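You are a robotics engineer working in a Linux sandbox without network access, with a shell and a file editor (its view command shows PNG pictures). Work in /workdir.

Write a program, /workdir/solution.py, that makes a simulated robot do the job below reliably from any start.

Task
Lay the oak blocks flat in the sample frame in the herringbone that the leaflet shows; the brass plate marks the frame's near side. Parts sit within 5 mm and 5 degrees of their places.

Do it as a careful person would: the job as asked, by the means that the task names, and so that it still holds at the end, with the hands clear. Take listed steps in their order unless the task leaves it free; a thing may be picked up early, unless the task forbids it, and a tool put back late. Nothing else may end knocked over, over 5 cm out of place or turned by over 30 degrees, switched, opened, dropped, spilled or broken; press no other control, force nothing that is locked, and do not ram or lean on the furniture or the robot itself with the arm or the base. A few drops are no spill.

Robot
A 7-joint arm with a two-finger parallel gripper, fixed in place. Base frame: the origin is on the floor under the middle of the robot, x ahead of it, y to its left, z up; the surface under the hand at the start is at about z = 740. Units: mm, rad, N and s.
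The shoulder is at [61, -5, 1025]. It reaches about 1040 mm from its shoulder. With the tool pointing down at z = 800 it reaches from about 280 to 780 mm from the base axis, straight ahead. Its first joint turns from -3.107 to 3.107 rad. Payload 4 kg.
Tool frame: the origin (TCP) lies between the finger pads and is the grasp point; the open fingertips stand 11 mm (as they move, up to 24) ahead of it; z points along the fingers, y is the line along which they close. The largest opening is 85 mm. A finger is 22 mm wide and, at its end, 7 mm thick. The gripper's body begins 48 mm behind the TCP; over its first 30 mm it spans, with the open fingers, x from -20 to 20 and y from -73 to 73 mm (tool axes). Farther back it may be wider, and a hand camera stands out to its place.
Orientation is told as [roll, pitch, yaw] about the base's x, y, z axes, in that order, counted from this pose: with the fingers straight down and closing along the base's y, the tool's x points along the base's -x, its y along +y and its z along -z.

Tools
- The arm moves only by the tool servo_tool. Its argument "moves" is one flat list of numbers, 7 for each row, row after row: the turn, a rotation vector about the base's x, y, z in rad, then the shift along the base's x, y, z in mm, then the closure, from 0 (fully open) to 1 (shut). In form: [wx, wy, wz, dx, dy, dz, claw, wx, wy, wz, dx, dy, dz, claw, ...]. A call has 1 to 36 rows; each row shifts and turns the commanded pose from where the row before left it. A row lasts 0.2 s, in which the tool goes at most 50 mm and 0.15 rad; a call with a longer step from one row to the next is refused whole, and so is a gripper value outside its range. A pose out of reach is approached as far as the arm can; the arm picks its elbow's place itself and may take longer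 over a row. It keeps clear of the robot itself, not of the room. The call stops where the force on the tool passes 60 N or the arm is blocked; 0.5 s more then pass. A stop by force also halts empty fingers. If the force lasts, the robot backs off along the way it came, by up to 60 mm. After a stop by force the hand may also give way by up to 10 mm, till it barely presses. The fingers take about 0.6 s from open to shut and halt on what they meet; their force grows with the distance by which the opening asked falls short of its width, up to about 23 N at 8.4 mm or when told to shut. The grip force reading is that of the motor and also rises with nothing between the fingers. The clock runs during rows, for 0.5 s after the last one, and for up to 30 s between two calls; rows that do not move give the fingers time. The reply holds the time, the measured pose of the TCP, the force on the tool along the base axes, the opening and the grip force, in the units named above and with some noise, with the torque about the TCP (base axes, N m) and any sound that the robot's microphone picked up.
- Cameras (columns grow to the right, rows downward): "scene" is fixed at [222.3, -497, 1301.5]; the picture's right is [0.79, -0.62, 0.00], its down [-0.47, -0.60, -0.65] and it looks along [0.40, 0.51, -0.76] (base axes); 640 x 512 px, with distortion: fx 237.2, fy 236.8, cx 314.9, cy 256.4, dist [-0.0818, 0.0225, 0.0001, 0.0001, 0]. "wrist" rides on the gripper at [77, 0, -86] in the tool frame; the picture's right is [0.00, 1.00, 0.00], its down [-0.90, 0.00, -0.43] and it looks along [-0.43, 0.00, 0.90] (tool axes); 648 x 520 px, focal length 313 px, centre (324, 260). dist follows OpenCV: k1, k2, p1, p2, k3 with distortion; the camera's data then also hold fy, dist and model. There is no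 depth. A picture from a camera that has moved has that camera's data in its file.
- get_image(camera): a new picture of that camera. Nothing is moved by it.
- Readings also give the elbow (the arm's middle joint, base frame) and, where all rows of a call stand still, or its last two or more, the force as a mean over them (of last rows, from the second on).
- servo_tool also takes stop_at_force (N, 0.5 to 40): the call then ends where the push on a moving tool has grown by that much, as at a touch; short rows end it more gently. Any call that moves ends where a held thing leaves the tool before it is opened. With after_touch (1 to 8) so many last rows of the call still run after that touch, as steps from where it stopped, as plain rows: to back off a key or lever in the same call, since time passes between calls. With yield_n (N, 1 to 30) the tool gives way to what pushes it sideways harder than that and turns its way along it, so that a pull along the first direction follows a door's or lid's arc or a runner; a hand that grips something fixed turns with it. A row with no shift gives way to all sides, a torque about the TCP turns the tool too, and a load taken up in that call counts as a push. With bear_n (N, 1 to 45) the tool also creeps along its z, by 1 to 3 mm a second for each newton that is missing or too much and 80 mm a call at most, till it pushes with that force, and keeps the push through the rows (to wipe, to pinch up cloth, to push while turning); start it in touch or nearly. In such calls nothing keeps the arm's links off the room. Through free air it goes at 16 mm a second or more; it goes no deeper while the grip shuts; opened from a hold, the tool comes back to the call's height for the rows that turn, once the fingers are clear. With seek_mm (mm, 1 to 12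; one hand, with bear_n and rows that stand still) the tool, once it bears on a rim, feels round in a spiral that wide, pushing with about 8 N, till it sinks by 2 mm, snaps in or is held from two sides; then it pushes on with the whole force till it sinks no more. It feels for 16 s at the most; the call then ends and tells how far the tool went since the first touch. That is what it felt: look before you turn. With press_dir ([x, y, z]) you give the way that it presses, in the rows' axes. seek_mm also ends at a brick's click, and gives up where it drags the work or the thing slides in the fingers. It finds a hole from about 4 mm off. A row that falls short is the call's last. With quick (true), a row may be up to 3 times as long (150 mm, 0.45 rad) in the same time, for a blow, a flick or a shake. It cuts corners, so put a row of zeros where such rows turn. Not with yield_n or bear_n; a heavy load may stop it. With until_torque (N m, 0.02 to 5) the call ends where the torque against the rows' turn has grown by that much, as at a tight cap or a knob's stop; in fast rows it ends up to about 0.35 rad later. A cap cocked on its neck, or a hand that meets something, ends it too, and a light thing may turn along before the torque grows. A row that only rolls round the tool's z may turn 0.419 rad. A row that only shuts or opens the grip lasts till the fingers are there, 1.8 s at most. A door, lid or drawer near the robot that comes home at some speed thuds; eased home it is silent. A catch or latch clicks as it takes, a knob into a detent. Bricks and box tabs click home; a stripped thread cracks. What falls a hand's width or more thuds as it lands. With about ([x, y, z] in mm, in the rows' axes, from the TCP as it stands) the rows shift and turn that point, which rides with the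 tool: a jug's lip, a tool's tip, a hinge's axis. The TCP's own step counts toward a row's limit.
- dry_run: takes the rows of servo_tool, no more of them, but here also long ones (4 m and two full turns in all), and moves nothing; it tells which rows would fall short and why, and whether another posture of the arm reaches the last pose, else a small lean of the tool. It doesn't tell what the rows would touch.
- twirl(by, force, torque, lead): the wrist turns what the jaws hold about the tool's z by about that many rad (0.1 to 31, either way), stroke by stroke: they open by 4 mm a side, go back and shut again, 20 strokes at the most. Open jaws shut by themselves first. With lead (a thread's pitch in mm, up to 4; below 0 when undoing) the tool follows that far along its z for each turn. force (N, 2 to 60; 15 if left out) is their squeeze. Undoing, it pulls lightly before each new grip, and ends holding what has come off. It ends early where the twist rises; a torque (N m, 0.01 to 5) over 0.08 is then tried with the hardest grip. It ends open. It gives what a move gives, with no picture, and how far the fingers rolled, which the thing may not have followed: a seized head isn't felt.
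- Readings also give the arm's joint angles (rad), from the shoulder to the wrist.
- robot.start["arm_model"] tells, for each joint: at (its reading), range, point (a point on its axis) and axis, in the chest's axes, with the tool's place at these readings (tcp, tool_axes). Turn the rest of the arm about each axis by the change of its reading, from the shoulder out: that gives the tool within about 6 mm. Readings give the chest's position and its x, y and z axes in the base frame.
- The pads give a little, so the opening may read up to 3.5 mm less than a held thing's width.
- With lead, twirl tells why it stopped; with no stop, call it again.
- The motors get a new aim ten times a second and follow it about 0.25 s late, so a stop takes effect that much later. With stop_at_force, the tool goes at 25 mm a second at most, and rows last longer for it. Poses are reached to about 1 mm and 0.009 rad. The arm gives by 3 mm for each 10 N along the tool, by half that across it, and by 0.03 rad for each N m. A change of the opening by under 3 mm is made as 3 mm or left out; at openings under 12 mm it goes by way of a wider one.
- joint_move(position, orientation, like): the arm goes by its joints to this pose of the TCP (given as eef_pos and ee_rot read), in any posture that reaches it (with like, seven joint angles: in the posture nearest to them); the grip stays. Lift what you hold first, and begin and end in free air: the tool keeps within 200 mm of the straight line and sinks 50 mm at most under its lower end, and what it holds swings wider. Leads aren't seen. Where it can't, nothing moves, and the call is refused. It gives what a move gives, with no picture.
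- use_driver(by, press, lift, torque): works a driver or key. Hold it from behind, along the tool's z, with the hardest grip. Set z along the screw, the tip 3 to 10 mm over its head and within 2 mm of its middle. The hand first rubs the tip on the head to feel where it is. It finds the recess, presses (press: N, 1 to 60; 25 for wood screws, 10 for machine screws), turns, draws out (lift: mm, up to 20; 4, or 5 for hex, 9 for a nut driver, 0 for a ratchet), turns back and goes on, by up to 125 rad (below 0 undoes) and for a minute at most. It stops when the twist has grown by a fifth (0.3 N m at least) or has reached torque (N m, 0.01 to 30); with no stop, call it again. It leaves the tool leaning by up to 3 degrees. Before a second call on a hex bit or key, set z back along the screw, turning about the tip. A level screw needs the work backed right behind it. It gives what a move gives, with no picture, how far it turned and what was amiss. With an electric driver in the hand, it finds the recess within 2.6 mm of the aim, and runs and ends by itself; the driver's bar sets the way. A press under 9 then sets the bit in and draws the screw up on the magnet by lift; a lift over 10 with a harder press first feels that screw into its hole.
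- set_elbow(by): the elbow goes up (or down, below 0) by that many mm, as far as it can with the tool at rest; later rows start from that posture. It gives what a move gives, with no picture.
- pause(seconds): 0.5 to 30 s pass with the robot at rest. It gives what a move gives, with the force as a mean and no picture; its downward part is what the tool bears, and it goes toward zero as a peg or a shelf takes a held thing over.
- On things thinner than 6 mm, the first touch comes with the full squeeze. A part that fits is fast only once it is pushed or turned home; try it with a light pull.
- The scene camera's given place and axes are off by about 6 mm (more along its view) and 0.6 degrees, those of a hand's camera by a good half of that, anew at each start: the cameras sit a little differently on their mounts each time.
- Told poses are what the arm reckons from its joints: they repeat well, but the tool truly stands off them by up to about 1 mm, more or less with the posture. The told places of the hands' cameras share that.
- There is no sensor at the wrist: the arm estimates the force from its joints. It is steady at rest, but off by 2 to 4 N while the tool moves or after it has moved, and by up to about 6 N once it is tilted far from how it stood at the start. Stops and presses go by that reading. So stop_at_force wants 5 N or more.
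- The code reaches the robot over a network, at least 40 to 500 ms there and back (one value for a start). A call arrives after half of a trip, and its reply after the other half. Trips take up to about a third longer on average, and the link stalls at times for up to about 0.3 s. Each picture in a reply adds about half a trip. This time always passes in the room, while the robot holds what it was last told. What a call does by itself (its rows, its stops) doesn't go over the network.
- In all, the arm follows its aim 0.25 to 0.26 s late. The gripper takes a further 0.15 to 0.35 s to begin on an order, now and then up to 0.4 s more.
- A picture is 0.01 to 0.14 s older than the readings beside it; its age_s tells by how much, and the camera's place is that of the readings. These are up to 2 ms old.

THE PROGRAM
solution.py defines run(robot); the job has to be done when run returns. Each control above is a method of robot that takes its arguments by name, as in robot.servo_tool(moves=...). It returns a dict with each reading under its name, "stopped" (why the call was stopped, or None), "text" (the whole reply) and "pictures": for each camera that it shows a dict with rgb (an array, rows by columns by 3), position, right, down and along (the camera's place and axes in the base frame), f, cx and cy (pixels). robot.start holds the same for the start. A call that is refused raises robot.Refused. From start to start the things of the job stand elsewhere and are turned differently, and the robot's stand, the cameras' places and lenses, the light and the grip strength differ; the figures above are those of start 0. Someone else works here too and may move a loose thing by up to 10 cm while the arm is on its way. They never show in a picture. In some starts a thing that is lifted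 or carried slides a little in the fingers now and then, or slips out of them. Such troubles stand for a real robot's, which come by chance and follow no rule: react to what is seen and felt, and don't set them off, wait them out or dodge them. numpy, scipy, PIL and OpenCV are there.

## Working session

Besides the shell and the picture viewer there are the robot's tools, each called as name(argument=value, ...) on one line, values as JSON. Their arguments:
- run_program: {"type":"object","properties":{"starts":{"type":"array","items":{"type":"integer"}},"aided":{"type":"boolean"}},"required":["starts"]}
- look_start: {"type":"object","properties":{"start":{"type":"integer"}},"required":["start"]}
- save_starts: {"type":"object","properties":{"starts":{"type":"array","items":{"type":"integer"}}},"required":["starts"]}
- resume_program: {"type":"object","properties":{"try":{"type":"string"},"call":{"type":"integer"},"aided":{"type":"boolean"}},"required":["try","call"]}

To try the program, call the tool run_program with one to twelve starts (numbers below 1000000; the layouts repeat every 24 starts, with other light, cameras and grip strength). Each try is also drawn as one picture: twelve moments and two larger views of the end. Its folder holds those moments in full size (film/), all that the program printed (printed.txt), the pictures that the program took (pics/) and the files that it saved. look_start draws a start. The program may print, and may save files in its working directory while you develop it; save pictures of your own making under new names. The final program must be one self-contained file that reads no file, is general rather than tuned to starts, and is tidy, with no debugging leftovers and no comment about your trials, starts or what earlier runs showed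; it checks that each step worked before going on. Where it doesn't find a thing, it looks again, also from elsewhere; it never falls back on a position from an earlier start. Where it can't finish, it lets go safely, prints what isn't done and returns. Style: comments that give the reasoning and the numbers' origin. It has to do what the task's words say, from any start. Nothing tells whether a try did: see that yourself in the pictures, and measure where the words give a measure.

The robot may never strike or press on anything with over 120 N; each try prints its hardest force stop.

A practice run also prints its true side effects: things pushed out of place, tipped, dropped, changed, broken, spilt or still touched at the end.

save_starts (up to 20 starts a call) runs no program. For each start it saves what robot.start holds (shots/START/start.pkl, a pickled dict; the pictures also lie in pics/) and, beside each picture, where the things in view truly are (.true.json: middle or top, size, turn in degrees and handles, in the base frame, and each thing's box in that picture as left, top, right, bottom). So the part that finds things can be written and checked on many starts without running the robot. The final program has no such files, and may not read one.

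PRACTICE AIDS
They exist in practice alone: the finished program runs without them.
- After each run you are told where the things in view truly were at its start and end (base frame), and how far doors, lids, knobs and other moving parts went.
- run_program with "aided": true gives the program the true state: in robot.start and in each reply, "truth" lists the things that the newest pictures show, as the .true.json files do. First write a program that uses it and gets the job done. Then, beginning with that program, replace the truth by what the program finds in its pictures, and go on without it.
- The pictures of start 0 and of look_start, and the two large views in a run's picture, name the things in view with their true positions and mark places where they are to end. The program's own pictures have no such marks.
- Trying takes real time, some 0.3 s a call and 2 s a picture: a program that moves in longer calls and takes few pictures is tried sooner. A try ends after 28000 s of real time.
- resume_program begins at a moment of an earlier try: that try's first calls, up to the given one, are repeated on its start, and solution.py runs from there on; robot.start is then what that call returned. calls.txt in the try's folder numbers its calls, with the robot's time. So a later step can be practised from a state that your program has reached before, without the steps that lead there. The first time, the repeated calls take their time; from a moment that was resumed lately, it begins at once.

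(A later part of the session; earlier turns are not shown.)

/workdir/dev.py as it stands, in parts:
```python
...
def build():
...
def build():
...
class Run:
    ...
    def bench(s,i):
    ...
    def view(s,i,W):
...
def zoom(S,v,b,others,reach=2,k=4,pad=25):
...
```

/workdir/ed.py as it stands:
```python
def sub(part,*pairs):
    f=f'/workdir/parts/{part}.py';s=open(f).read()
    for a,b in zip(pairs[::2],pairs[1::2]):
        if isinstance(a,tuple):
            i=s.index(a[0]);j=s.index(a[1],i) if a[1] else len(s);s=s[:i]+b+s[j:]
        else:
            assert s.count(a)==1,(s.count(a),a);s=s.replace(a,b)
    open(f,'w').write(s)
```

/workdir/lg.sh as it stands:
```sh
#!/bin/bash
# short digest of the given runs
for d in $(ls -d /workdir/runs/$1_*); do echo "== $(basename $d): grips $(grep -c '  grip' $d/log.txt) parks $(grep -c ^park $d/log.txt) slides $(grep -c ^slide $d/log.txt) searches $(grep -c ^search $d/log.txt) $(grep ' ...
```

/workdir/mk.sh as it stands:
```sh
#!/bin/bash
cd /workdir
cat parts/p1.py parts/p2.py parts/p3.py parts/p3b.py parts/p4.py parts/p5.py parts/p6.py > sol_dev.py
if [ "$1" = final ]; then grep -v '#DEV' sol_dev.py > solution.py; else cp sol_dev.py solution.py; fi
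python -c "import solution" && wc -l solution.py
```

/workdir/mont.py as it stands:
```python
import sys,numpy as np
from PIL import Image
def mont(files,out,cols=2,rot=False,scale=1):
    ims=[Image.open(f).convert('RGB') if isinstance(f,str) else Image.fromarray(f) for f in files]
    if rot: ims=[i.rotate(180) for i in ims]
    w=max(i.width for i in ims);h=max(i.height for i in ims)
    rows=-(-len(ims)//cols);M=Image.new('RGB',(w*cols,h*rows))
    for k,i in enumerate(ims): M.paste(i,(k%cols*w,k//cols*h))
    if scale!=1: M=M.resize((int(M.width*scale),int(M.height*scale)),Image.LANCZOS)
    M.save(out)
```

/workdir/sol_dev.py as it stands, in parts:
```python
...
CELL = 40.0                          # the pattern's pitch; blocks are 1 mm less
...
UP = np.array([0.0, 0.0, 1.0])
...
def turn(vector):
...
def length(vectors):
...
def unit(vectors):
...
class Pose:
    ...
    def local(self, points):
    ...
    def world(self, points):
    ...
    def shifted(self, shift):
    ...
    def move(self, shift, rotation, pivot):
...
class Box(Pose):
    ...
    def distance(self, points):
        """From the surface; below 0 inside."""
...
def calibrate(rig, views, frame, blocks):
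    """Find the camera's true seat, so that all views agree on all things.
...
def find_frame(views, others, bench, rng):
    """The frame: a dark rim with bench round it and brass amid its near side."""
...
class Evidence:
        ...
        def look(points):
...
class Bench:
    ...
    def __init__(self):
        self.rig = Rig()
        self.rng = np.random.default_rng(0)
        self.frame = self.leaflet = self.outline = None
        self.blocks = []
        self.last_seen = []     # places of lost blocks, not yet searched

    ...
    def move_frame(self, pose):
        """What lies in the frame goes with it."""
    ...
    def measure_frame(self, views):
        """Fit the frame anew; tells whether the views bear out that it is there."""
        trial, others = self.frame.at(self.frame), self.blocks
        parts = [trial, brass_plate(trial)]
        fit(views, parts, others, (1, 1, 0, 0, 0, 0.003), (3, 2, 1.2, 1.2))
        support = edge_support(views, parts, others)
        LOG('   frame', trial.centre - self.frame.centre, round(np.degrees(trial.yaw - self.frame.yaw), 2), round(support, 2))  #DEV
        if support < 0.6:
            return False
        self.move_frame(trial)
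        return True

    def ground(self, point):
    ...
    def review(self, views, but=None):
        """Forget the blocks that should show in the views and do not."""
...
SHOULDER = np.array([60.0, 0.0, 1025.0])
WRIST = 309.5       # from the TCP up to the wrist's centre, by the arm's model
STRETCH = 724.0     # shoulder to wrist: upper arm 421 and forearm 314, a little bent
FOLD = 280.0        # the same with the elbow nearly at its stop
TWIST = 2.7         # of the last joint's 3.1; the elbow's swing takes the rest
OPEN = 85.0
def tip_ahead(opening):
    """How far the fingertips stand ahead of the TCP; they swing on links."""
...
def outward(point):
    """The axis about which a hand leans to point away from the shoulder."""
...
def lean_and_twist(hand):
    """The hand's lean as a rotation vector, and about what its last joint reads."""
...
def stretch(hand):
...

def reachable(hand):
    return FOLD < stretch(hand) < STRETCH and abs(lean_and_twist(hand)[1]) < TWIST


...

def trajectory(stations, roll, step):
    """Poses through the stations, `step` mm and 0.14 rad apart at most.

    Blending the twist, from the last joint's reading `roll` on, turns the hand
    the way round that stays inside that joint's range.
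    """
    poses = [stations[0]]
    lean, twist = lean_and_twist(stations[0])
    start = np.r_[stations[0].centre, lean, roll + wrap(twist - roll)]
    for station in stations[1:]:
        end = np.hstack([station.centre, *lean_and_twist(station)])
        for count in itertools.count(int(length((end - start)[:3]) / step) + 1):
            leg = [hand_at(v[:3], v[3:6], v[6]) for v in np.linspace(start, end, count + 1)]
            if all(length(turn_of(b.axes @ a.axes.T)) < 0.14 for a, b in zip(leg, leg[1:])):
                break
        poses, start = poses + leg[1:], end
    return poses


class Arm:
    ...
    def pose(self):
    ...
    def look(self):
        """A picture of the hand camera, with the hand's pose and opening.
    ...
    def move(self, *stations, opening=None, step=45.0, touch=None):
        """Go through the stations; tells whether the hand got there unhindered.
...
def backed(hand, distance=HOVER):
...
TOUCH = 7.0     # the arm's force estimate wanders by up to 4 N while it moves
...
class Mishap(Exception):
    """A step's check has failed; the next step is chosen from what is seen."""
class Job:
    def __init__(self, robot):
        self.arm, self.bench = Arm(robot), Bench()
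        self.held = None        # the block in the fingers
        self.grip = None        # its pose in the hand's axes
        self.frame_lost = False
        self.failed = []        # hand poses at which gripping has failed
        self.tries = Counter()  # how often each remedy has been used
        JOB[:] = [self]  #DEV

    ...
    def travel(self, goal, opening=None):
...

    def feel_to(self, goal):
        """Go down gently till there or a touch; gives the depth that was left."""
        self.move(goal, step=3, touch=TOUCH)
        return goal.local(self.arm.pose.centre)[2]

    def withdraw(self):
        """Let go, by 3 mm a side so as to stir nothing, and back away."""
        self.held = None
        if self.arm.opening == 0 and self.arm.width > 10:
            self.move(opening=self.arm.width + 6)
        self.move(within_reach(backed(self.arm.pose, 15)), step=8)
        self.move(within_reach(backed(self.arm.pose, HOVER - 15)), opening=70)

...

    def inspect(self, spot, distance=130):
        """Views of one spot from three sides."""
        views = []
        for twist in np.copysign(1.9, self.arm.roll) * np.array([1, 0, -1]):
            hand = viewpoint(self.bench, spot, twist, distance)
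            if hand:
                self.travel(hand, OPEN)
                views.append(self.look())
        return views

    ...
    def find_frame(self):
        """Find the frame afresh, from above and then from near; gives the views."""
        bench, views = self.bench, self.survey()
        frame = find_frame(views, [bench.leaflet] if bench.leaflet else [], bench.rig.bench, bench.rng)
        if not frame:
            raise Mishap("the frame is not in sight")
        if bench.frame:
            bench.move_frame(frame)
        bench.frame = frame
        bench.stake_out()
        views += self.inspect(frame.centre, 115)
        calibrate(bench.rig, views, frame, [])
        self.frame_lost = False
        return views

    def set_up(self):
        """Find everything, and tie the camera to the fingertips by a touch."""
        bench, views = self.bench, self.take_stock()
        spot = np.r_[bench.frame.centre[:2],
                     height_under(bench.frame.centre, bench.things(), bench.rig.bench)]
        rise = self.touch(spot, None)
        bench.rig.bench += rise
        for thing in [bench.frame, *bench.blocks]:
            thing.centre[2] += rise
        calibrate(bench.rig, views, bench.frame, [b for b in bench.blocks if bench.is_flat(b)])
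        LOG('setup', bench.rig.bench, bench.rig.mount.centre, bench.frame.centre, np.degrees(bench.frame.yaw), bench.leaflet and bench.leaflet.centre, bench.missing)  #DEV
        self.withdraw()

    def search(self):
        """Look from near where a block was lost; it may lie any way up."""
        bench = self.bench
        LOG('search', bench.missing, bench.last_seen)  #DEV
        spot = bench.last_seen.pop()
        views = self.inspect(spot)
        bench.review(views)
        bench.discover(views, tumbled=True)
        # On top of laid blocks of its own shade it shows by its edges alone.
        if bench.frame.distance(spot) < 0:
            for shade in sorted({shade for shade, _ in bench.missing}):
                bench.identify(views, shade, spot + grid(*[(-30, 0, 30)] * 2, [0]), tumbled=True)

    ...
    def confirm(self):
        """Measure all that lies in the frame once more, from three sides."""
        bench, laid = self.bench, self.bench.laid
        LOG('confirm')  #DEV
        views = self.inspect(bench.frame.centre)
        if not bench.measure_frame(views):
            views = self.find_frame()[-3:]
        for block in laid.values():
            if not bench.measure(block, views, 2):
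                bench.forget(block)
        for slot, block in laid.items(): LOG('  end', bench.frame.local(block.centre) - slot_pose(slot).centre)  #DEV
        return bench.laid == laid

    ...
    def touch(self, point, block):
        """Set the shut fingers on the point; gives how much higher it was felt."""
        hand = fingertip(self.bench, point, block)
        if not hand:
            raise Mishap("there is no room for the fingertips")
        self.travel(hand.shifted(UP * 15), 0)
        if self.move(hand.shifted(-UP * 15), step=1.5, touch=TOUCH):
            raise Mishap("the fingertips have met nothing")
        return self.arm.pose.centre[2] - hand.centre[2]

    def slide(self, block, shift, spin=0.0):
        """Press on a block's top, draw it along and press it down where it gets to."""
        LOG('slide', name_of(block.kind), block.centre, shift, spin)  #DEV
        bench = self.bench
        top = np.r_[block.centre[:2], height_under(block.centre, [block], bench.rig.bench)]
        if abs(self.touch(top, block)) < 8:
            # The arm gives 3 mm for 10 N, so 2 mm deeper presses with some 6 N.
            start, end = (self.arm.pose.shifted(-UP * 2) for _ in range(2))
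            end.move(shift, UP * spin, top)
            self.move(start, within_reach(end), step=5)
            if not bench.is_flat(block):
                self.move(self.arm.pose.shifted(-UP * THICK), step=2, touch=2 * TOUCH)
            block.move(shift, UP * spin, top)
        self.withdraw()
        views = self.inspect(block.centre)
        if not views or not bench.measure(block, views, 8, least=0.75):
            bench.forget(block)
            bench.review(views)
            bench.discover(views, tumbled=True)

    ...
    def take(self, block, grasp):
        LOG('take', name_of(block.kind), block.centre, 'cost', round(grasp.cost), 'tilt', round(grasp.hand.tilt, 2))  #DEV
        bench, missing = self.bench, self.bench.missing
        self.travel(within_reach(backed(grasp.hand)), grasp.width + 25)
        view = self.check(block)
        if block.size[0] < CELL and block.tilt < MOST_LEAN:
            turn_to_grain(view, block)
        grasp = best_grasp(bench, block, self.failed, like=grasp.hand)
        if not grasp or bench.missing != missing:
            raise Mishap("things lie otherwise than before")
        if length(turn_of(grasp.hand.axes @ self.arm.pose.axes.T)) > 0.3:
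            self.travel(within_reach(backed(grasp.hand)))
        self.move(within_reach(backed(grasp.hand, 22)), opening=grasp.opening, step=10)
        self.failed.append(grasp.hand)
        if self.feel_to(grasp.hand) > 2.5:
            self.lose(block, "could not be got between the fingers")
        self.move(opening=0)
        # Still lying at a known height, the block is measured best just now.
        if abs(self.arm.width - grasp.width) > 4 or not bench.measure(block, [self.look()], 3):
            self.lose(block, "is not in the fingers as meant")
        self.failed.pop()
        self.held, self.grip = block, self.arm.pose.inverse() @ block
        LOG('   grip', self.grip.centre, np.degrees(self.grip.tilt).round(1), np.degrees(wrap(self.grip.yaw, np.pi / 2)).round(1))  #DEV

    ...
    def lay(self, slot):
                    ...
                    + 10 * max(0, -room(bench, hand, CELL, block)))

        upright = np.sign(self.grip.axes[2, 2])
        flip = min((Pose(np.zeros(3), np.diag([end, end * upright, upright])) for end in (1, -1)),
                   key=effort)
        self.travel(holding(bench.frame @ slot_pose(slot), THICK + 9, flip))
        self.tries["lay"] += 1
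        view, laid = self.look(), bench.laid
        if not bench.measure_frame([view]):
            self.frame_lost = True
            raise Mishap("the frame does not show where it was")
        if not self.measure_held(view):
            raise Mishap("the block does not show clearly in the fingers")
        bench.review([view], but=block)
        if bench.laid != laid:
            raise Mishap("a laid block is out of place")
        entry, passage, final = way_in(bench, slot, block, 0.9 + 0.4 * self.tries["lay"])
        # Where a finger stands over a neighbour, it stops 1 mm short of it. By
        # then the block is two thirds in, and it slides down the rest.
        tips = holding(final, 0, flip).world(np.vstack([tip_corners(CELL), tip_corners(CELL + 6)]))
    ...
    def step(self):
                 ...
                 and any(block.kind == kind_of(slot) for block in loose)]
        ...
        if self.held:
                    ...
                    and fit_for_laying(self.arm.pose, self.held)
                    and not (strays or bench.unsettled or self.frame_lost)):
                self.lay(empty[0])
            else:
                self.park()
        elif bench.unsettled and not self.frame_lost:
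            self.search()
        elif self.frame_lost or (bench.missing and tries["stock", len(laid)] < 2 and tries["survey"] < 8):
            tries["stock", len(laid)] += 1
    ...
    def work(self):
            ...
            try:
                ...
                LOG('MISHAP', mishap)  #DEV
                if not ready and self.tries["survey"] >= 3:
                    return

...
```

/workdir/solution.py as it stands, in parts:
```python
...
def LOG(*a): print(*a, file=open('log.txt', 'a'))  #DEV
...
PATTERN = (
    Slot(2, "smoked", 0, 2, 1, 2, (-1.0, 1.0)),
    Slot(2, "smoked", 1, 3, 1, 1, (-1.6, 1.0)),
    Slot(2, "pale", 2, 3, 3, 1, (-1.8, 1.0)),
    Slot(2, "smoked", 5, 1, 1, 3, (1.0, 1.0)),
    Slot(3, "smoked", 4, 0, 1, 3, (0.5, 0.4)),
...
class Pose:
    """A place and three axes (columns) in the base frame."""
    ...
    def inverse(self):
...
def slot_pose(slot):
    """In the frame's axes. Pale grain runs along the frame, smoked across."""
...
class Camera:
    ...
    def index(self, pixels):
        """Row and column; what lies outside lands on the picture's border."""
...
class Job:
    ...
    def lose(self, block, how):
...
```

View /workdir/pics/a.png

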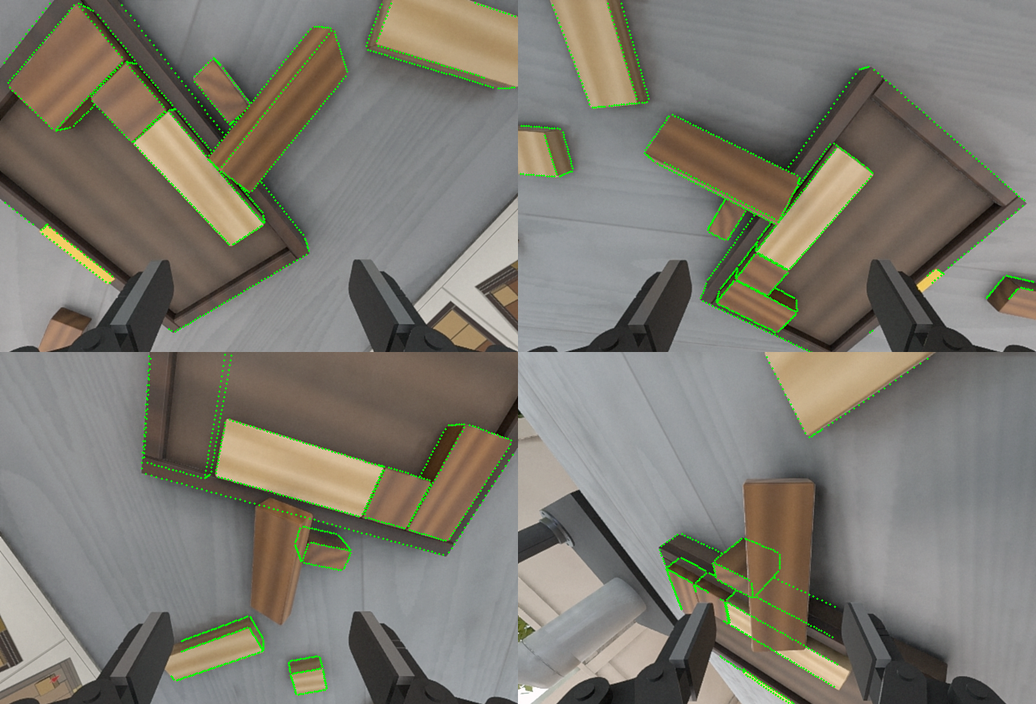

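```bash
cd /workdir && grep '   frame ' runs/01[3-7]*/log.txt | awk '{print $NF, $1}' | sort -n | head -12 | tr '\n' ' '; cat > t.py <<'EOF'
from dev import *
S=build();S.LOG=lambda*a:0
ims=[]
for n,I in [('017_start21',(30,47,85)),('016_start3',(45,))]:
    R=Run(S,n)
    for i in I:
        W=R.bench(i);v=R.view(i,W);im=zoom(S,v,W.frame,W.blocks,k=1,pad=900);ims.append(im[:440])
mont(ims,'pics/a.png',2)
EOF
python t.py
```

```text
0.71 runs/013_start0/log.txt: 0.75 runs/013_start0/log.txt: 0.76 runs/017_start17/log.txt: 0.77 runs/013_start2/log.txt: 0.77 runs/016_start12/log.txt: 0.78 runs/013_start2/log.txt: 0.78 runs/013_start2/log.txt: 0.79 runs/013_start0/log.txt: 0.8 runs/013_start2/log.txt: 0.8 runs/014_start5/log.txt: 0.81 runs/016_start3/log.txt: 0.82 runs/013_start0/log.txt: 
```

View /workdir/pics/a.png

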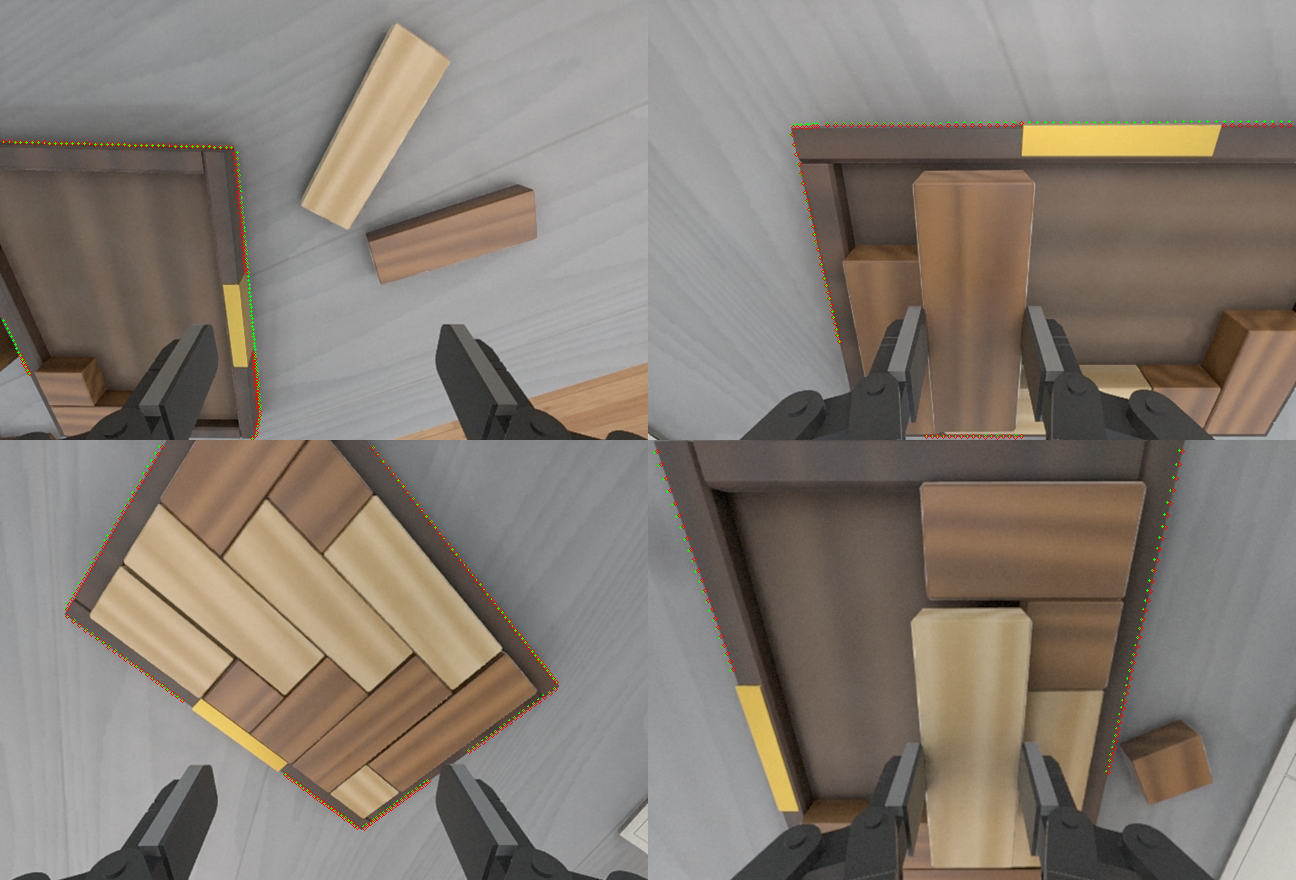

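```bash
cd /workdir && cat > t.py <<'EOF'
from ed import sub
sub('p4',
'''TWIST = 2.7  ''','''BEND = 1.95         # of the wrist's 2.04
TWIST = 2.7  ''',
'''STRETCH = 724.0     # shoulder to wrist: upper arm 421 and forearm 314, a little bent
''','''UPPER_ARM, FOREARM = 421.0, 314.0
STRETCH = 724.0     # shoulder to wrist with the elbow still a little bent
''',
('def reachable(','def trajectory'),
'''def cramped(hand):
    """Whether elbow or wrist would have to bend too far, with the elbow up."""
    wrist, span = hand.world(UP * WRIST), stretch(hand)
    cosine = (span ** 2 + FOREARM ** 2 - UPPER_ARM ** 2) / (2 * span * FOREARM)
    forearm = turn(-outward(wrist) * np.arccos(np.clip(cosine, -1, 1))) @ unit(wrist - SHOULDER)
    return span < FOLD or -forearm @ hand.axes[:, 2] < np.cos(BEND)


def reachable(hand):
    return stretch(hand) < STRETCH and not cramped(hand) and abs(lean_and_twist(hand)[1]) < TWIST


def within_reach(hand):
    """The hand, leaned about its fingertips no more than the arm needs."""
    hand, pivot = hand.shifted(0), hand.world(-UP * tip_ahead(CELL))
    for _ in range(200):
        if stretch(hand) < STRETCH and not cramped(hand):
            break
        hand.move(0, outward(pivot) * (0.004 if stretch(hand) > FOLD else -0.004), pivot)
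    return hand


''')
sub('p3b',
'''        self.blocks = []
''','''        self.frame_lost = False
        self.blocks = []
''',
'''        if support < 0.6:
            return False
        self.move_frame(trial)
        return True
''','''        self.frame_lost = support < 0.55
        if not self.frame_lost:
            self.move_frame(trial)
        return not self.frame_lost
''')
sub('p6',
'''        self.frame_lost = False
        self.failed''','''        self.failed''',
('    def feel_to(','    def withdraw'),
'''    def feel_to(self, goal, step=3.0):
        """Go down gently till there or a touch; gives the depth that was left.

        The force estimate can jump in free air too. So a stop counts only if
        the hand then fails to follow a push of 3 mm, which makes 10 N at most.
        """
        while not self.move(goal, step=step, touch=TOUCH):
            start = self.arm.pose
            way = goal.centre - start.centre
            if length(way) < 1.5:
                break
            self.move(start.shifted(unit(way) * min(length(way), 3)))
            if (self.arm.pose.centre - start.centre) @ unit(way) < 1.5:
                break
        return goal.local(self.arm.pose.centre)[2]

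''',
'''    def inspect(self''','''    def check_frame(self, views):
        if not self.bench.measure_frame(views):
            raise Mishap("the frame does not show where it was")

    def inspect(self''',
'''        calibrate(bench.rig, views, frame, [])
        self.frame_lost = False
''','''        calibrate(bench.rig, views, frame, [])
        self.check_frame(views[-1:])
''',
'''        rise = self.touch(spot, None)
''','''        rise = self.touch(spot, None)
        self.withdraw()
        self.check_frame([self.look()])
''',
'''bench.missing)  #DEV
        self.withdraw()
''','''bench.missing)  #DEV
''',
'''        views = self.inspect(spot)
        bench.review(views)
''','''        views = self.inspect(spot)
        if bench.frame.distance(spot) < 20:
            self.check_frame(views)
        bench.review(views)
''',
'''        if not bench.measure_frame(views):
            views = self.find_frame()[-3:]
''','''        self.check_frame(views)
''',
'''        if self.move(hand.shifted(-UP * 15), step=1.5, touch=TOUCH):
''','''        if self.feel_to(hand.shifted(-UP * 15), step=1.5) < 2:
''',
'''        if not bench.measure_frame([view]):
            self.frame_lost = True
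            raise Mishap("the frame does not show where it was")
''','''        self.check_frame([view])
''',
'''            # The arm gives 3 mm for 10 N, so 2 mm deeper presses with some 6 N.
            start, end = (self.arm.pose.shifted(-UP * 2) for _ in range(2))
            end.move(shift, UP * spin, top)
            self.move(start, within_reach(end), step=5)
''','''            # The touch's last push stays on; wood slides more easily than the pads.
            end = self.arm.pose
            end.move(shift, UP * spin, top)
            self.move(within_reach(end), step=5)
''',
'''        self.travel(within_reach(backed(grasp.hand)), grasp.width + 25)
''','''        self.failed.append(grasp.hand)
        self.travel(within_reach(backed(grasp.hand)), grasp.width + 25)
        self.failed.pop()
''',
'or self.frame_lost))','or bench.frame_lost))','and not self.frame_lost:','and not bench.frame_lost:','elif self.frame_lost or','elif bench.frame_lost or',
'''                if not ready and self.tries["survey"] >= 3:''','''                if self.tries["survey"] >= (10 if ready else 4):''')
EOF
python t.py && ./mk.sh
```

```text
1824 solution.py
```

run_program(starts=[20,21,5])

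```text
start 20: the program ran to its end; ended at 446 s after 255 calls; force stops 0; side effects: none; picture: runs/018_start20/film.png
truly, at the start (base frame, mm): sample frame middle [615.0, 46.0, 755.0], turned -98.0 degrees; short smoked oak block middle [388.0, -201.0, 750.0], turned 180.0 degrees; square smoked oak block middle [784.0, -275.0, 750.0], turned 9.0 degrees; long pale oak block middle [646.0, 402.0, 750.0], turned 142.0 degrees; long smoked oak block middle [578.0, 271.0, 750.0], turned -81.0 degrees; long pale oak block middle [622.0, -232.0, 750.0], turned 8.0 degrees; long smoked oak block middle [536.0, -147.0, 750.0], turned 6.0 degrees; long pale oak block middle [432.0, 410.0, 750.0], turned -73.0 degrees; short smoked oak block middle [787.0, 384.0, 750.0], turned -49.0 degrees; short pale oak block middle [764.0, -151.0, 750.0], turned 2.0 degrees; square smoked oak block middle [610.0, -323.0, 750.0], turned -110.0 degrees; square pale oak block middle [400.0, 218.0, 750.0], turned 115.0 degrees
truly, at the end (base frame, mm): sample frame middle [615.0, 47.0, 755.0], turned -98.0 degrees; short smoked oak block middle [670.0, 141.0, 768.0], turned 172.0 degrees; square smoked oak block middle [560.0, 73.0, 768.0], turned -8.0 degrees; long pale oak block middle [639.0, 64.0, 768.0], turned 82.0 degrees; long smoked oak block middle [588.0, -10.0, 768.0], turned 172.0 degrees; long pale oak block middle [673.0, 19.0, 768.0], turned 82.0 degrees; long smoked oak block middle [622.0, -56.0, 768.0], turned -8.0 degrees; long pale oak block middle [605.0, 108.0, 768.0], turned -98.0 degrees; short smoked oak block middle [574.0, 31.0, 768.0], turned -8.0 degrees; short pale oak block middle [569.0, 132.0, 768.0], turned 82.0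 degrees; square smoked oak block middle [684.0, 99.0, 768.0], turned 172.0 degrees; square pale oak block middle [543.0, -44.0, 768.0], turned 82.0 degrees; leaflet middle [954.0, 100.0, 873.0], turned -81.0 degrees
11 of 11 blocks lie in their places.

start 21: the program ran to its end; ended at 510 s after 260 calls; force stops 0; side effects: none; picture: runs/018_start21/film.png
truly, at the start (base frame, mm): sample frame middle [466.0, -11.0, 755.0], turned -26.0 degrees; short smoked oak block middle [484.0, -436.0, 750.0], turned 19.0 degrees; square smoked oak block middle [679.0, -133.0, 750.0], turned 75.0 degrees; long pale oak block middle [438.0, 396.0, 750.0], turned 53.0 degrees; long smoked oak block middle [376.0, 248.0, 750.0], turned -107.0 degrees; long pale oak block middle [517.0, -242.0, 750.0], turned -49.0 degrees; long smoked oak block middle [421.0, -270.0, 750.0], turned -96.0 degrees; long pale oak block middle [633.0, 218.0, 750.0], turned 13.0 degrees; short smoked oak block middle [658.0, 408.0, 750.0], turned -110.0 degrees; short pale oak block middle [682.0, -275.0, 750.0], turned 94.0 degrees; square smoked oak block middle [588.0, -343.0, 750.0], turned -84.0 degrees; square pale oak block middle [526.0, 284.0, 750.0], turned -177.0 degrees
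truly, at the end (base frame, mm): sample frame middle [466.0, -11.0, 755.0], turned -26.0 degrees; short smoked oak block middle [394.0, 70.0, 768.0], turned 64.0 degrees; square smoked oak block middle [422.0, -55.0, 768.0], turned -117.0 degrees; long pale oak block middle [404.0, -1.0, 768.0], turned -26.0 degrees; long smoked oak block middle [565.0, -37.0, 768.0], turned -116.0 degrees; long pale oak block middle [509.0, 35.0, 768.0], turned -26.0 degrees; long smoked oak block middle [511.0, -54.0, 768.0], turned -117.0 degrees; long pale oak block middle [458.0, 17.0, 768.0], turned -26.0 degrees; short smoked oak block middle [467.0, -55.0, 768.0], turned -117.0 degrees; short pale oak block middle [369.0, -29.0, 768.0], turned -26.0 degrees; square smoked oak block middle [438.0, 71.0, 768.0], turned -116.0 degrees; square pale oak block middle [528.0, -108.0, 768.0], turned 154.0 degrees; leaflet middle [888.0, 105.0, 873.0], turned -87.0 degrees
11 of 11 blocks lie in their places.

start 5: the program ran to its end; ended at 446 s after 227 calls; force stops 0; side effects: none; picture: runs/018_start5/film.png
truly, at the start (base frame, mm): sample frame middle [649.0, 118.0, 755.0], turned -80.0 degrees; short smoked oak block middle [388.0, -121.0, 750.0], turned -33.0 degrees; square smoked oak block middle [474.0, 82.0, 750.0], turned 90.0 degrees; long pale oak block middle [528.0, 499.0, 750.0], turned 58.0 degrees; long smoked oak block middle [548.0, 356.0, 750.0], turned 41.0 degrees; long pale oak block middle [692.0, -261.0, 750.0], turned -25.0 degrees; long smoked oak block middle [588.0, -120.0, 750.0], turned 123.0 degrees; long pale oak block middle [372.0, 129.0, 750.0], turned -126.0 degrees; short smoked oak block middle [671.0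, 393.0, 750.0], turned -75.0 degrees; short pale oak block middle [774.0, -99.0, 750.0], turned -95.0 degrees; square smoked oak block middle [395.0, -238.0, 750.0], turned -61.0 degrees; square pale oak block middle [876.0, 330.0, 750.0], turned -32.0 degrees
truly, at the end (base frame, mm): sample frame middle [649.0, 118.0, 755.0], turned -80.0 degrees; short smoked oak block middle [672.0, 224.0, 768.0], turned 10.0 degrees; square smoked oak block middle [699.0, 189.0, 768.0], turned -170.0 degrees; long pale oak block middle [621.0, 173.0, 768.0], turned 100.0 degrees; long smoked oak block middle [686.0, 23.0, 768.0], turned 10.0 degrees; long pale oak block middle [667.0, 142.0, 768.0], turned 100.0 degrees; long smoked oak block middle [641.0, 56.0, 768.0], turned -171.0 degrees; long pale oak block middle [712.0, 110.0, 768.0], turned -80.0 degrees; short smoked oak block middle [613.0, 91.0, 768.0], turned -171.0 degrees; short pale oak block middle [577.0, 187.0, 768.0], turned -81.0 degrees; square smoked oak block middle [587.0, 127.0, 768.0], turned 11.0 degrees; square pale oak block middle [607.0, 10.0, 768.0], turned -81.0 degrees; leaflet middle [930.0, 51.0, 873.0], turned -95.0 degrees
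11 of 11 blocks lie in their places.
```

```bash
cd /workdir; ./lg.sh 018; grep -h -A3 'stopped' runs/018_*/log.txt | cut -c1-170 | head -40
```

```text
== 018_start20: grips 13 parks 1 slides 1 searches 1       look 68 cpu 42
 1 has slipped out of the fingers;
== 018_start21: grips 13 parks 1 slides 0 searches 3       look 72 cpu 57
 2 does not show where it should be; 1 has slipped out of the fingers;
== 018_start5: grips 11 parks 0 slides 1 searches 0       look 59 cpu 34

      mv 50.7 21 [615.94  45.93 782.25] err [ 0.24  0.61 15.25] [ 2.38  0.87 -1.5 ] F [-0.5, 0.6, 0.4] w 0.0 q7 1.084 stopped in row 14: the force on the tool chan
      mv 51.7 2 [616.14  46.03 782.25] err [0.25 0.22 3.  ] [-1.81 -2.16  0.05] F [-1.9, 0.6, 4.7] w 0.0 q7 1.084 
      mv 52.9 3 [615.64  45.93 794.05] err [-0.48 -0.09 -3.2 ] [2.02 0.15 0.05] F [0.6, -0.3, -0.2] w 0.0 q7 1.093 
      mv 54.4 2 [616.14  46.13 819.65] err [0.53 0.26 0.6 ] [3.86 2.3  2.06] F [0.5, -0.3, -1.7] w 70.0 q7 1.117 
--
      mv 224.5 21 [786.66 382.88 784.25] err [ 0.33  0.58 14.06] [ 4.87 -5.59  3.15] F [-1.4, -0.2, -0.3] w 0.0 q7 1.4 stopped in row 16: the force on the tool chan
      mv 225.5 2 [787.17 382.98 784.25] err [0.57 0.22 3.  ] [-1.37  2.65 -1.03] F [0.4, -0.4, 2.1] w 0.0 q7 1.407 
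      mv 232.4 32 [655.16 356.58 784.25] err [ 0.51 -0.58  0.  ] [0.03 0.   0.97] F [-0.7, 1.2, 3.2] w 0.0 q7 0.993 
      mv 233.6 3 [649.37 353.38 794.75] err [-1.21 -0.74 -3.57] [-0.54  5.36 -1.02] F [-2.2, 0.7, -1.4] w 0.0 q7 0.997 
--
      mv 352.0 21 [723.    10.31 824.21] err [ 155.54 -122.92    0.31] [  -5.     -7.73 -645.64] F [0.5, 0.2, -1.4] w 15.0 q7 0.571 stopped in row 9: the held thing left 
   forget short pale block [722.71  10.11 797.56]
      mv 353.6 1 [722.8   10.11 824.31] err [-0.2 -0.2  0.1] [-0.  0. -0.] F [0.4, 0.2, -1.1] w 20.6 q7 0.569 
      mv 354.8 3 [722.5   10.31 839.21] err [-0.17  0.12 -0.1 ] [ 0.02 -0.   -0.03] F [0.1, 0.9, -1.8] w 20.6 q7 0.576 
--
      mv 60.4 22 [466.01 -11.59 781.91] err [-0.33 -0.17 14.91] [-1.97 -2.61 -3.77] F [0.0, 0.9, 0.2] w 0.0 q7 0.951 stopped in row 15: the force on the tool chan
      mv 61.4 2 [466.01 -11.59 781.91] err [-0.07 -0.03  3.  ] [ 0.   -1.03 -0.01] F [-1.6, 0.9, 6.2] w 0.0 q7 0.951 
      mv 62.7 3 [466.01 -11.39 794.21] err [ 0.05  0.17 -2.7 ] [-0.96  0.   -0.01] F [-0.2, 0.8, -0.6] w 0.0 q7 0.969 
      mv 63.8 2 [466.21 -11.29 819.81] err [0.29 0.02 0.6 ] [ 5.   -1.18  1.99] F [0.7, 0.5, 1.4] w 70.4 q7 1.016 
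--
      mv 339.8 25 [428.81 -87.3  823.72] err [  7.74 -31.68  -0.3 ] [ -0.97  -1.78 -51.4 ] F [-0.2, 1.4, -0.6] w 7.2 q7 0.812 stopped in row 18: the held thing left the t
   forget square smoked block [429.14 -87.76 796.61]
      mv 341.0 3 [428.81 -87.   839.22] err [0.02 0.22 0.5 ] [ 2.71  0.72 -2.06] F [0.0, 1.0, 1.1] w 0.0 q7 0.84 
      mv 342.6 2 [428.81 -87.1  864.32] err [ 0.01 -0.17  0.1 ] [-1.02 -1.76  1.95] F [1.1, 1.5, -0.4] w 70.0 q7 0.883 
--
      mv 57.0 21 [648.78 118.74 780.62] err [-0.02 -0.13 13.62] [-1.69 -1.83  1.48] F [-1.1, 0.8, 1.4] w 0.0 q7 1.71 stopped in row 14: the force on the tool chan
      mv 58.1 2 [648.98 118.74 780.62] err [ 0.2  -0.03  3.  ] [ 2.36 -1.6   0.  ] F [-2.6, 0.4, 5.4] w 0.0 q7 1.71 
      mv 59.5 3 [648.38 119.04 792.42] err [-0.55  0.31 -3.2 ] [-0.6   2.9  -0.01] F [0.9, 0.7, -0.1] w 0.0 q7 1.705 
      mv 61.1 2 [648.08 119.14 817.72] err [-0.29  0.1   0.3 ] [ 0.4 -2.  -2. ] F [-1.1, 0.2, 0.7] w 69.9 q7 1.696 
--
      mv 365.6 22 [870.43 329.67 780.65] err [ 1.05  0.54 12.92] [-1.44 -4.66 -4.74] F [1.2, 1.6, 2.3] w 0.0 q7 1.639 stopped in row 18: the force on the tool chan
      mv 366.8 2 [870.23 329.37 780.55] err [ 0.04 -0.18  2.89] [2.27 5.12 0.95] F [1.4, 0.5, 3.7] w 0.0 q7 1.641 
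      mv 374.8 47 [691.42 340.08 780.75] err [30.78 -2.5   0.2 ] [ 3.95 -1.76 -4.04] F [1.5, 1.1, 4.4] w 0.0 q7 1.583 
      mv 377.7 47 [661.42 341.38 780.85] err [ 0.78 -1.2   0.3 ] [ 0.8  -7.33 -4.03] F [1.4, 1.0, 4.7] w 0.0 q7 1.553 
```

```bash
cd /workdir && cat > harness.py <<'EOF'

_run = run
def run(robot):
    if 'truth' in robot.start:
        rng = np.random.default_rng(int(robot.start['pictures']['wrist']['rgb'].sum()))
        lay, state = Job.lay, Counter()
        def bad_lay(self, slot):
            i = PATTERN.index(slot); state[i] += 1
            if state[i] == 1 and i == SHIFT_AT:
                a = rng.uniform(0, 6.3); d = turn(UP * a) @ (rng.uniform(30, 80), 0, 0)
                LOG('SABOTAGE frame', d); self.bench.move_frame(self.bench.frame.shifted(d))
            elif state[i] == 1 and i in DROP_AT:
                s = rng.choice([4, 10, 35]); d = np.r_[rng.uniform(-s, s, 2), 29]; a = rng.uniform(-1, 1) * s / 80
                p = self.bench.frame @ slot_pose(slot) @ Pose(d, turn(UP * a))
                up = np.sign(self.grip.axes[2, 2])
                hs = [p @ Pose(np.zeros(3), np.diag([e, e * up, up])) @ self.grip.inverse() for e in (1, -1)]
                LOG('SABOTAGE drop', i, d, a)
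                self.travel(within_reach(min(hs, key=lambda h: abs(lean_and_twist(h)[1]))))
                self.arm.move(opening=50); self.lose(self.held, 'DROPPED')
            lay(self, slot)
        Job.lay = bad_lay
        SHIFT_AT = rng.integers(0, 11); DROP_AT = rng.choice(np.arange(2, 11), 6, replace=False)
    _run(robot)
EOF
./mk.sh && cat harness.py >> solution.py
```

```text
1824 solution.py
```

run_program(starts=[13,22,19,15], aided=true)

```text
start 13: the program ran to its end; ended at 775 s after 369 calls; force stops 0; side effects: none; picture: runs/019_start13/film.png
truly, at the start (base frame, mm): sample frame middle [495.0, 28.0, 755.0], turned 13.0 degrees; short smoked oak block middle [758.0, -196.0, 750.0], turned 94.0 degrees; square smoked oak block middle [510.0, -211.0, 750.0], turned 40.0 degrees; long pale oak block middle [501.0, 430.0, 750.0], turned 84.0 degrees; long smoked oak block middle [577.0, 266.0, 750.0], turned 55.0 degrees; long pale oak block middle [481.0, -361.0, 750.0], turned 19.0 degrees; long smoked oak block middle [525.0, -137.0, 750.0], turned 0.0 degrees; long pale oak block middle [644.0, 471.0, 750.0], turned 40.0 degrees; short smoked oak block middle [729.0, 177.0, 750.0], turned 107.0 degrees; short pale oak block middle [596.0, -226.0, 750.0], turned -92.0 degrees; square smoked oak block middle [725.0, -65.0, 750.0], turned -112.0 degrees; square pale oak block middle [704.0, 282.0, 750.0], turned -61.0 degrees
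truly, at the end (base frame, mm): sample frame middle [495.0, 28.0, 755.0], turned 13.0 degrees; short smoked oak block middle [524.0, -6.0, 768.0], turned -77.0 degrees; square smoked oak block middle [422.0, 74.0, 768.0], turned 103.0 degrees; long pale oak block middle [470.0, 45.0, 768.0], turned -167.0 degrees; long smoked oak block middle [558.0, 23.0, 768.0], turned 103.0 degrees; long pale oak block middle [500.0, 92.0, 768.0], turned 13.0 degrees; long smoked oak block middle [588.0, 71.0, 768.0], turned -77.0 degrees; long pale oak block middle [441.0, -3.0, 768.0], turned 13.0 degrees; short smoked oak block middle [388.0, 46.0, 768.0], turned 103.0 degrees; short pale oak block middle [431.0, -47.0, 768.0], turned 13.0 degrees; square smoked oak block middle [489.0, -33.0, 768.0], turned -77.0 degrees; square pale oak block middle [605.0, -7.0, 768.0], turned -167.0 degrees; leaflet middle [903.0, 81.0, 873.0], turned -92.0 degrees
11 of 11 blocks lie in their places.

start 22: the program ran to its end; ended at 2108 s after 920 calls; force stops 0; side effects: none; picture: runs/019_start22/film.png
truly, at the start (base frame, mm): sample frame middle [608.0, 58.0, 755.0], turned -87.0 degrees; short smoked oak block middle [426.0, -212.0, 750.0], turned -15.0 degrees; square smoked oak block middle [537.0, -386.0, 750.0], turned 85.0 degrees; long pale oak block middle [658.0, 411.0, 750.0], turned -114.0 degrees; long smoked oak block middle [314.0, 187.0, 750.0], turned 146.0 degrees; long pale oak block middle [546.0, -248.0, 750.0], turned 37.0 degrees; long smoked oak block middle [488.0, -137.0, 750.0], turned -5.0 degrees; long pale oak block middle [487.0, 421.0, 750.0], turned 167.0 degrees; short smoked oak block middle [589.0, 290.0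, 750.0], turned 35.0 degrees; short pale oak block middle [675.0, -212.0, 750.0], turned 40.0 degrees; square smoked oak block middle [442.0, -291.0, 750.0], turned 81.0 degrees; square pale oak block middle [421.0, 243.0, 750.0], turned -63.0 degrees
truly, at the end (base frame, mm): sample frame middle [609.0, 59.0, 755.0], turned -86.0 degrees; short smoked oak block middle [571.0, 35.0, 768.0], turned 4.0 degrees; long pale oak block middle [460.0, 60.0, 750.0], turned 94.0 degrees; long smoked oak block middle [594.0, -4.0, 768.0], turned -176.0 degrees; long pale oak block middle [671.0, 44.0, 768.0], turned 94.0 degrees; long smoked oak block middle [636.0, -40.0, 768.0], turned 4.0 degrees; long pale oak block middle [629.0, 81.0, 768.0], turned -86.0 degrees; short smoked oak block middle [643.0, 162.0, 768.0], turned 4.0 degrees; short pale oak block middle [675.0, -212.0, 750.0], turned 40.0 degrees; square smoked oak block middle [666.0, 123.0, 768.0], turned -176.0 degrees; square pale oak block middle [421.0, 243.0, 750.0], turned -63.0 degrees; leaflet middle [844.0, 95.0, 873.0], turned -95.0 degrees
5 of 11 blocks lie in their places.

start 19: the program ran to its end; ended at 1594 s after 689 calls; force stops 0; side effects: none; picture: runs/019_start19/film.png
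truly, at the start (base frame, mm): sample frame middle [402.0, 72.0, 755.0], turned 162.0 degrees; short smoked oak block middle [559.0, -150.0, 750.0], turned 119.0 degrees; square smoked oak block middle [344.0, -113.0, 750.0], turned -150.0 degrees; long pale oak block middle [602.0, 446.0, 750.0], turned 18.0 degrees; long smoked oak block middle [522.0, 339.0, 750.0], turned -1.0 degrees; long pale oak block middle [547.0, -248.0, 750.0], turned 15.0 degrees; long smoked oak block middle [658.0, 50.0, 750.0], turned 74.0 degrees; long pale oak block middle [450.0, 267.0, 750.0], turned -169.0 degrees; short smoked oak block middle [442.0, 430.0, 750.0], turned -179.0 degrees; short pale oak block middle [688.0, -141.0, 750.0], turned 178.0 degrees; square smoked oak block middle [636.0, -67.0, 750.0], turned -95.0 degrees; square pale oak block middle [614.0, 162.0, 750.0], turned -14.0 degrees
truly, at the end (base frame, mm): sample frame middle [402.0, 72.0, 755.0], turned 162.0 degrees; short smoked oak block middle [485.0, 2.0, 768.0], turned 72.0 degrees; square smoked oak block middle [437.0, 122.0, 768.0], turned 72.0 degrees; long pale oak block middle [464.0, 71.0, 768.0], turned -18.0 degrees; long smoked oak block middle [350.0, 109.0, 768.0], turned 72.0 degrees; long pale oak block middle [414.0, 45.0, 768.0], turned -18.0 degrees; long smoked oak block middle [300.0, 83.0, 768.0], turned -108.0 degrees; long pale oak block middle [366.0, 20.0, 768.0], turned 162.0 degrees; short smoked oak block middle [394.0, 115.0, 768.0], turned 72.0 degrees; short pale oak block middle [494.0, 103.0, 768.0], turned 162.0 degrees; square smoked oak block middle [441.0, -5.0, 768.0], turned -108.0 degrees; square pale oak block middle [325.0, 160.0, 772.0], turned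 -18.0 degrees
10 of 11 blocks lie in their places.

start 15: the program ran to its end; ended at 1240 s after 499 calls; force stops 0; side effects: none; picture: runs/019_start15/film.png
truly, at the start (base frame, mm): sample frame middle [559.0, 50.0, 755.0], turned -90.0 degrees; short smoked oak block middle [576.0, -388.0, 750.0], turned 53.0 degrees; square smoked oak block middle [463.0, -254.0, 750.0], turned 119.0 degrees; long pale oak block middle [673.0, 403.0, 750.0], turned -81.0 degrees; long smoked oak block middle [701.0, 273.0, 750.0], turned 149.0 degrees; long pale oak block middle [721.0, -186.0, 750.0], turned -37.0 degrees; long smoked oak block middle [493.0, -163.0, 750.0], turned -22.0 degrees; long pale oak block middle [334.0, 386.0, 750.0], turned -142.0 degrees; short smoked oak block middle [507.0, 420.0, 750.0], turned 73.0 degrees; short pale oak block middle [726.0, -67.0, 750.0], turned -115.0 degrees; square smoked oak block middle [362.0, -48.0, 750.0], turned 9.0 degrees; square pale oak block middle [383.0, 187.0, 750.0], turned -59.0 degrees
truly, at the end (base frame, mm): sample frame middle [560.0, 50.0, 755.0], turned -90.0 degrees; short smoked oak block middle [522.0, 30.0, 768.0], turned 0.0 degrees; square smoked oak block middle [501.0, 69.0, 768.0], turned 180.0 degrees; long pale oak block middle [541.0, 109.0, 768.0], turned -90.0 degrees; long smoked oak block middle [541.0, -10.0, 768.0], turned 180.0 degrees; long pale oak block middle [621.0, 30.0, 768.0], turned 90.0 degrees; long smoked oak block middle [581.0, -51.0, 768.0], turned 0.0 degrees; long pale oak block middle [581.0, 70.0, 768.0], turned -90.0 degrees; short smoked oak block middle [601.0, 150.0, 768.0], turned -180.0 degrees; short pale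 oak block middle [502.0, 129.0, 768.0], turned -90.0 degrees; square smoked oak block middle [621.0, 109.0, 768.0], turned 0.0 degrees; square pale oak block middle [500.0, -49.0, 768.0], turned -90.0 degrees; leaflet middle [893.0, 105.0, 873.0], turned -94.0 degrees
11 of 11 blocks lie in their places.
```

```bash
cd /workdir; ./lg.sh 019
```

```text
== 019_start13: grips 15 parks 1 slides 5 searches 6       look 106 cpu 113
 5 DROPPED; 1 does not show where it should be; 1 the frame does not show where it was;
== 019_start15: grips 20 parks 2 slides 3 searches 15       look 162 cpu 246
 4 DROPPED; 2 has slipped out of the fingers; 1 the frame does not show where it was;
== 019_start19: grips 17 parks 2 slides 6 searches 42       look 221 cpu 391
 5 DROPPED; 33 can be neither gripped nor slid; 3 does not show where it should be; 1 has slipped out of the fingers; 1 the frame does not show where it was; 1 things lie otherwise than before;
== 019_start22: grips 24 parks 13 slides 13 searches 20       look 273 cpu 533
 5 DROPPED; 33 has met something on its way in; 1 the frame does not show where it was;
```

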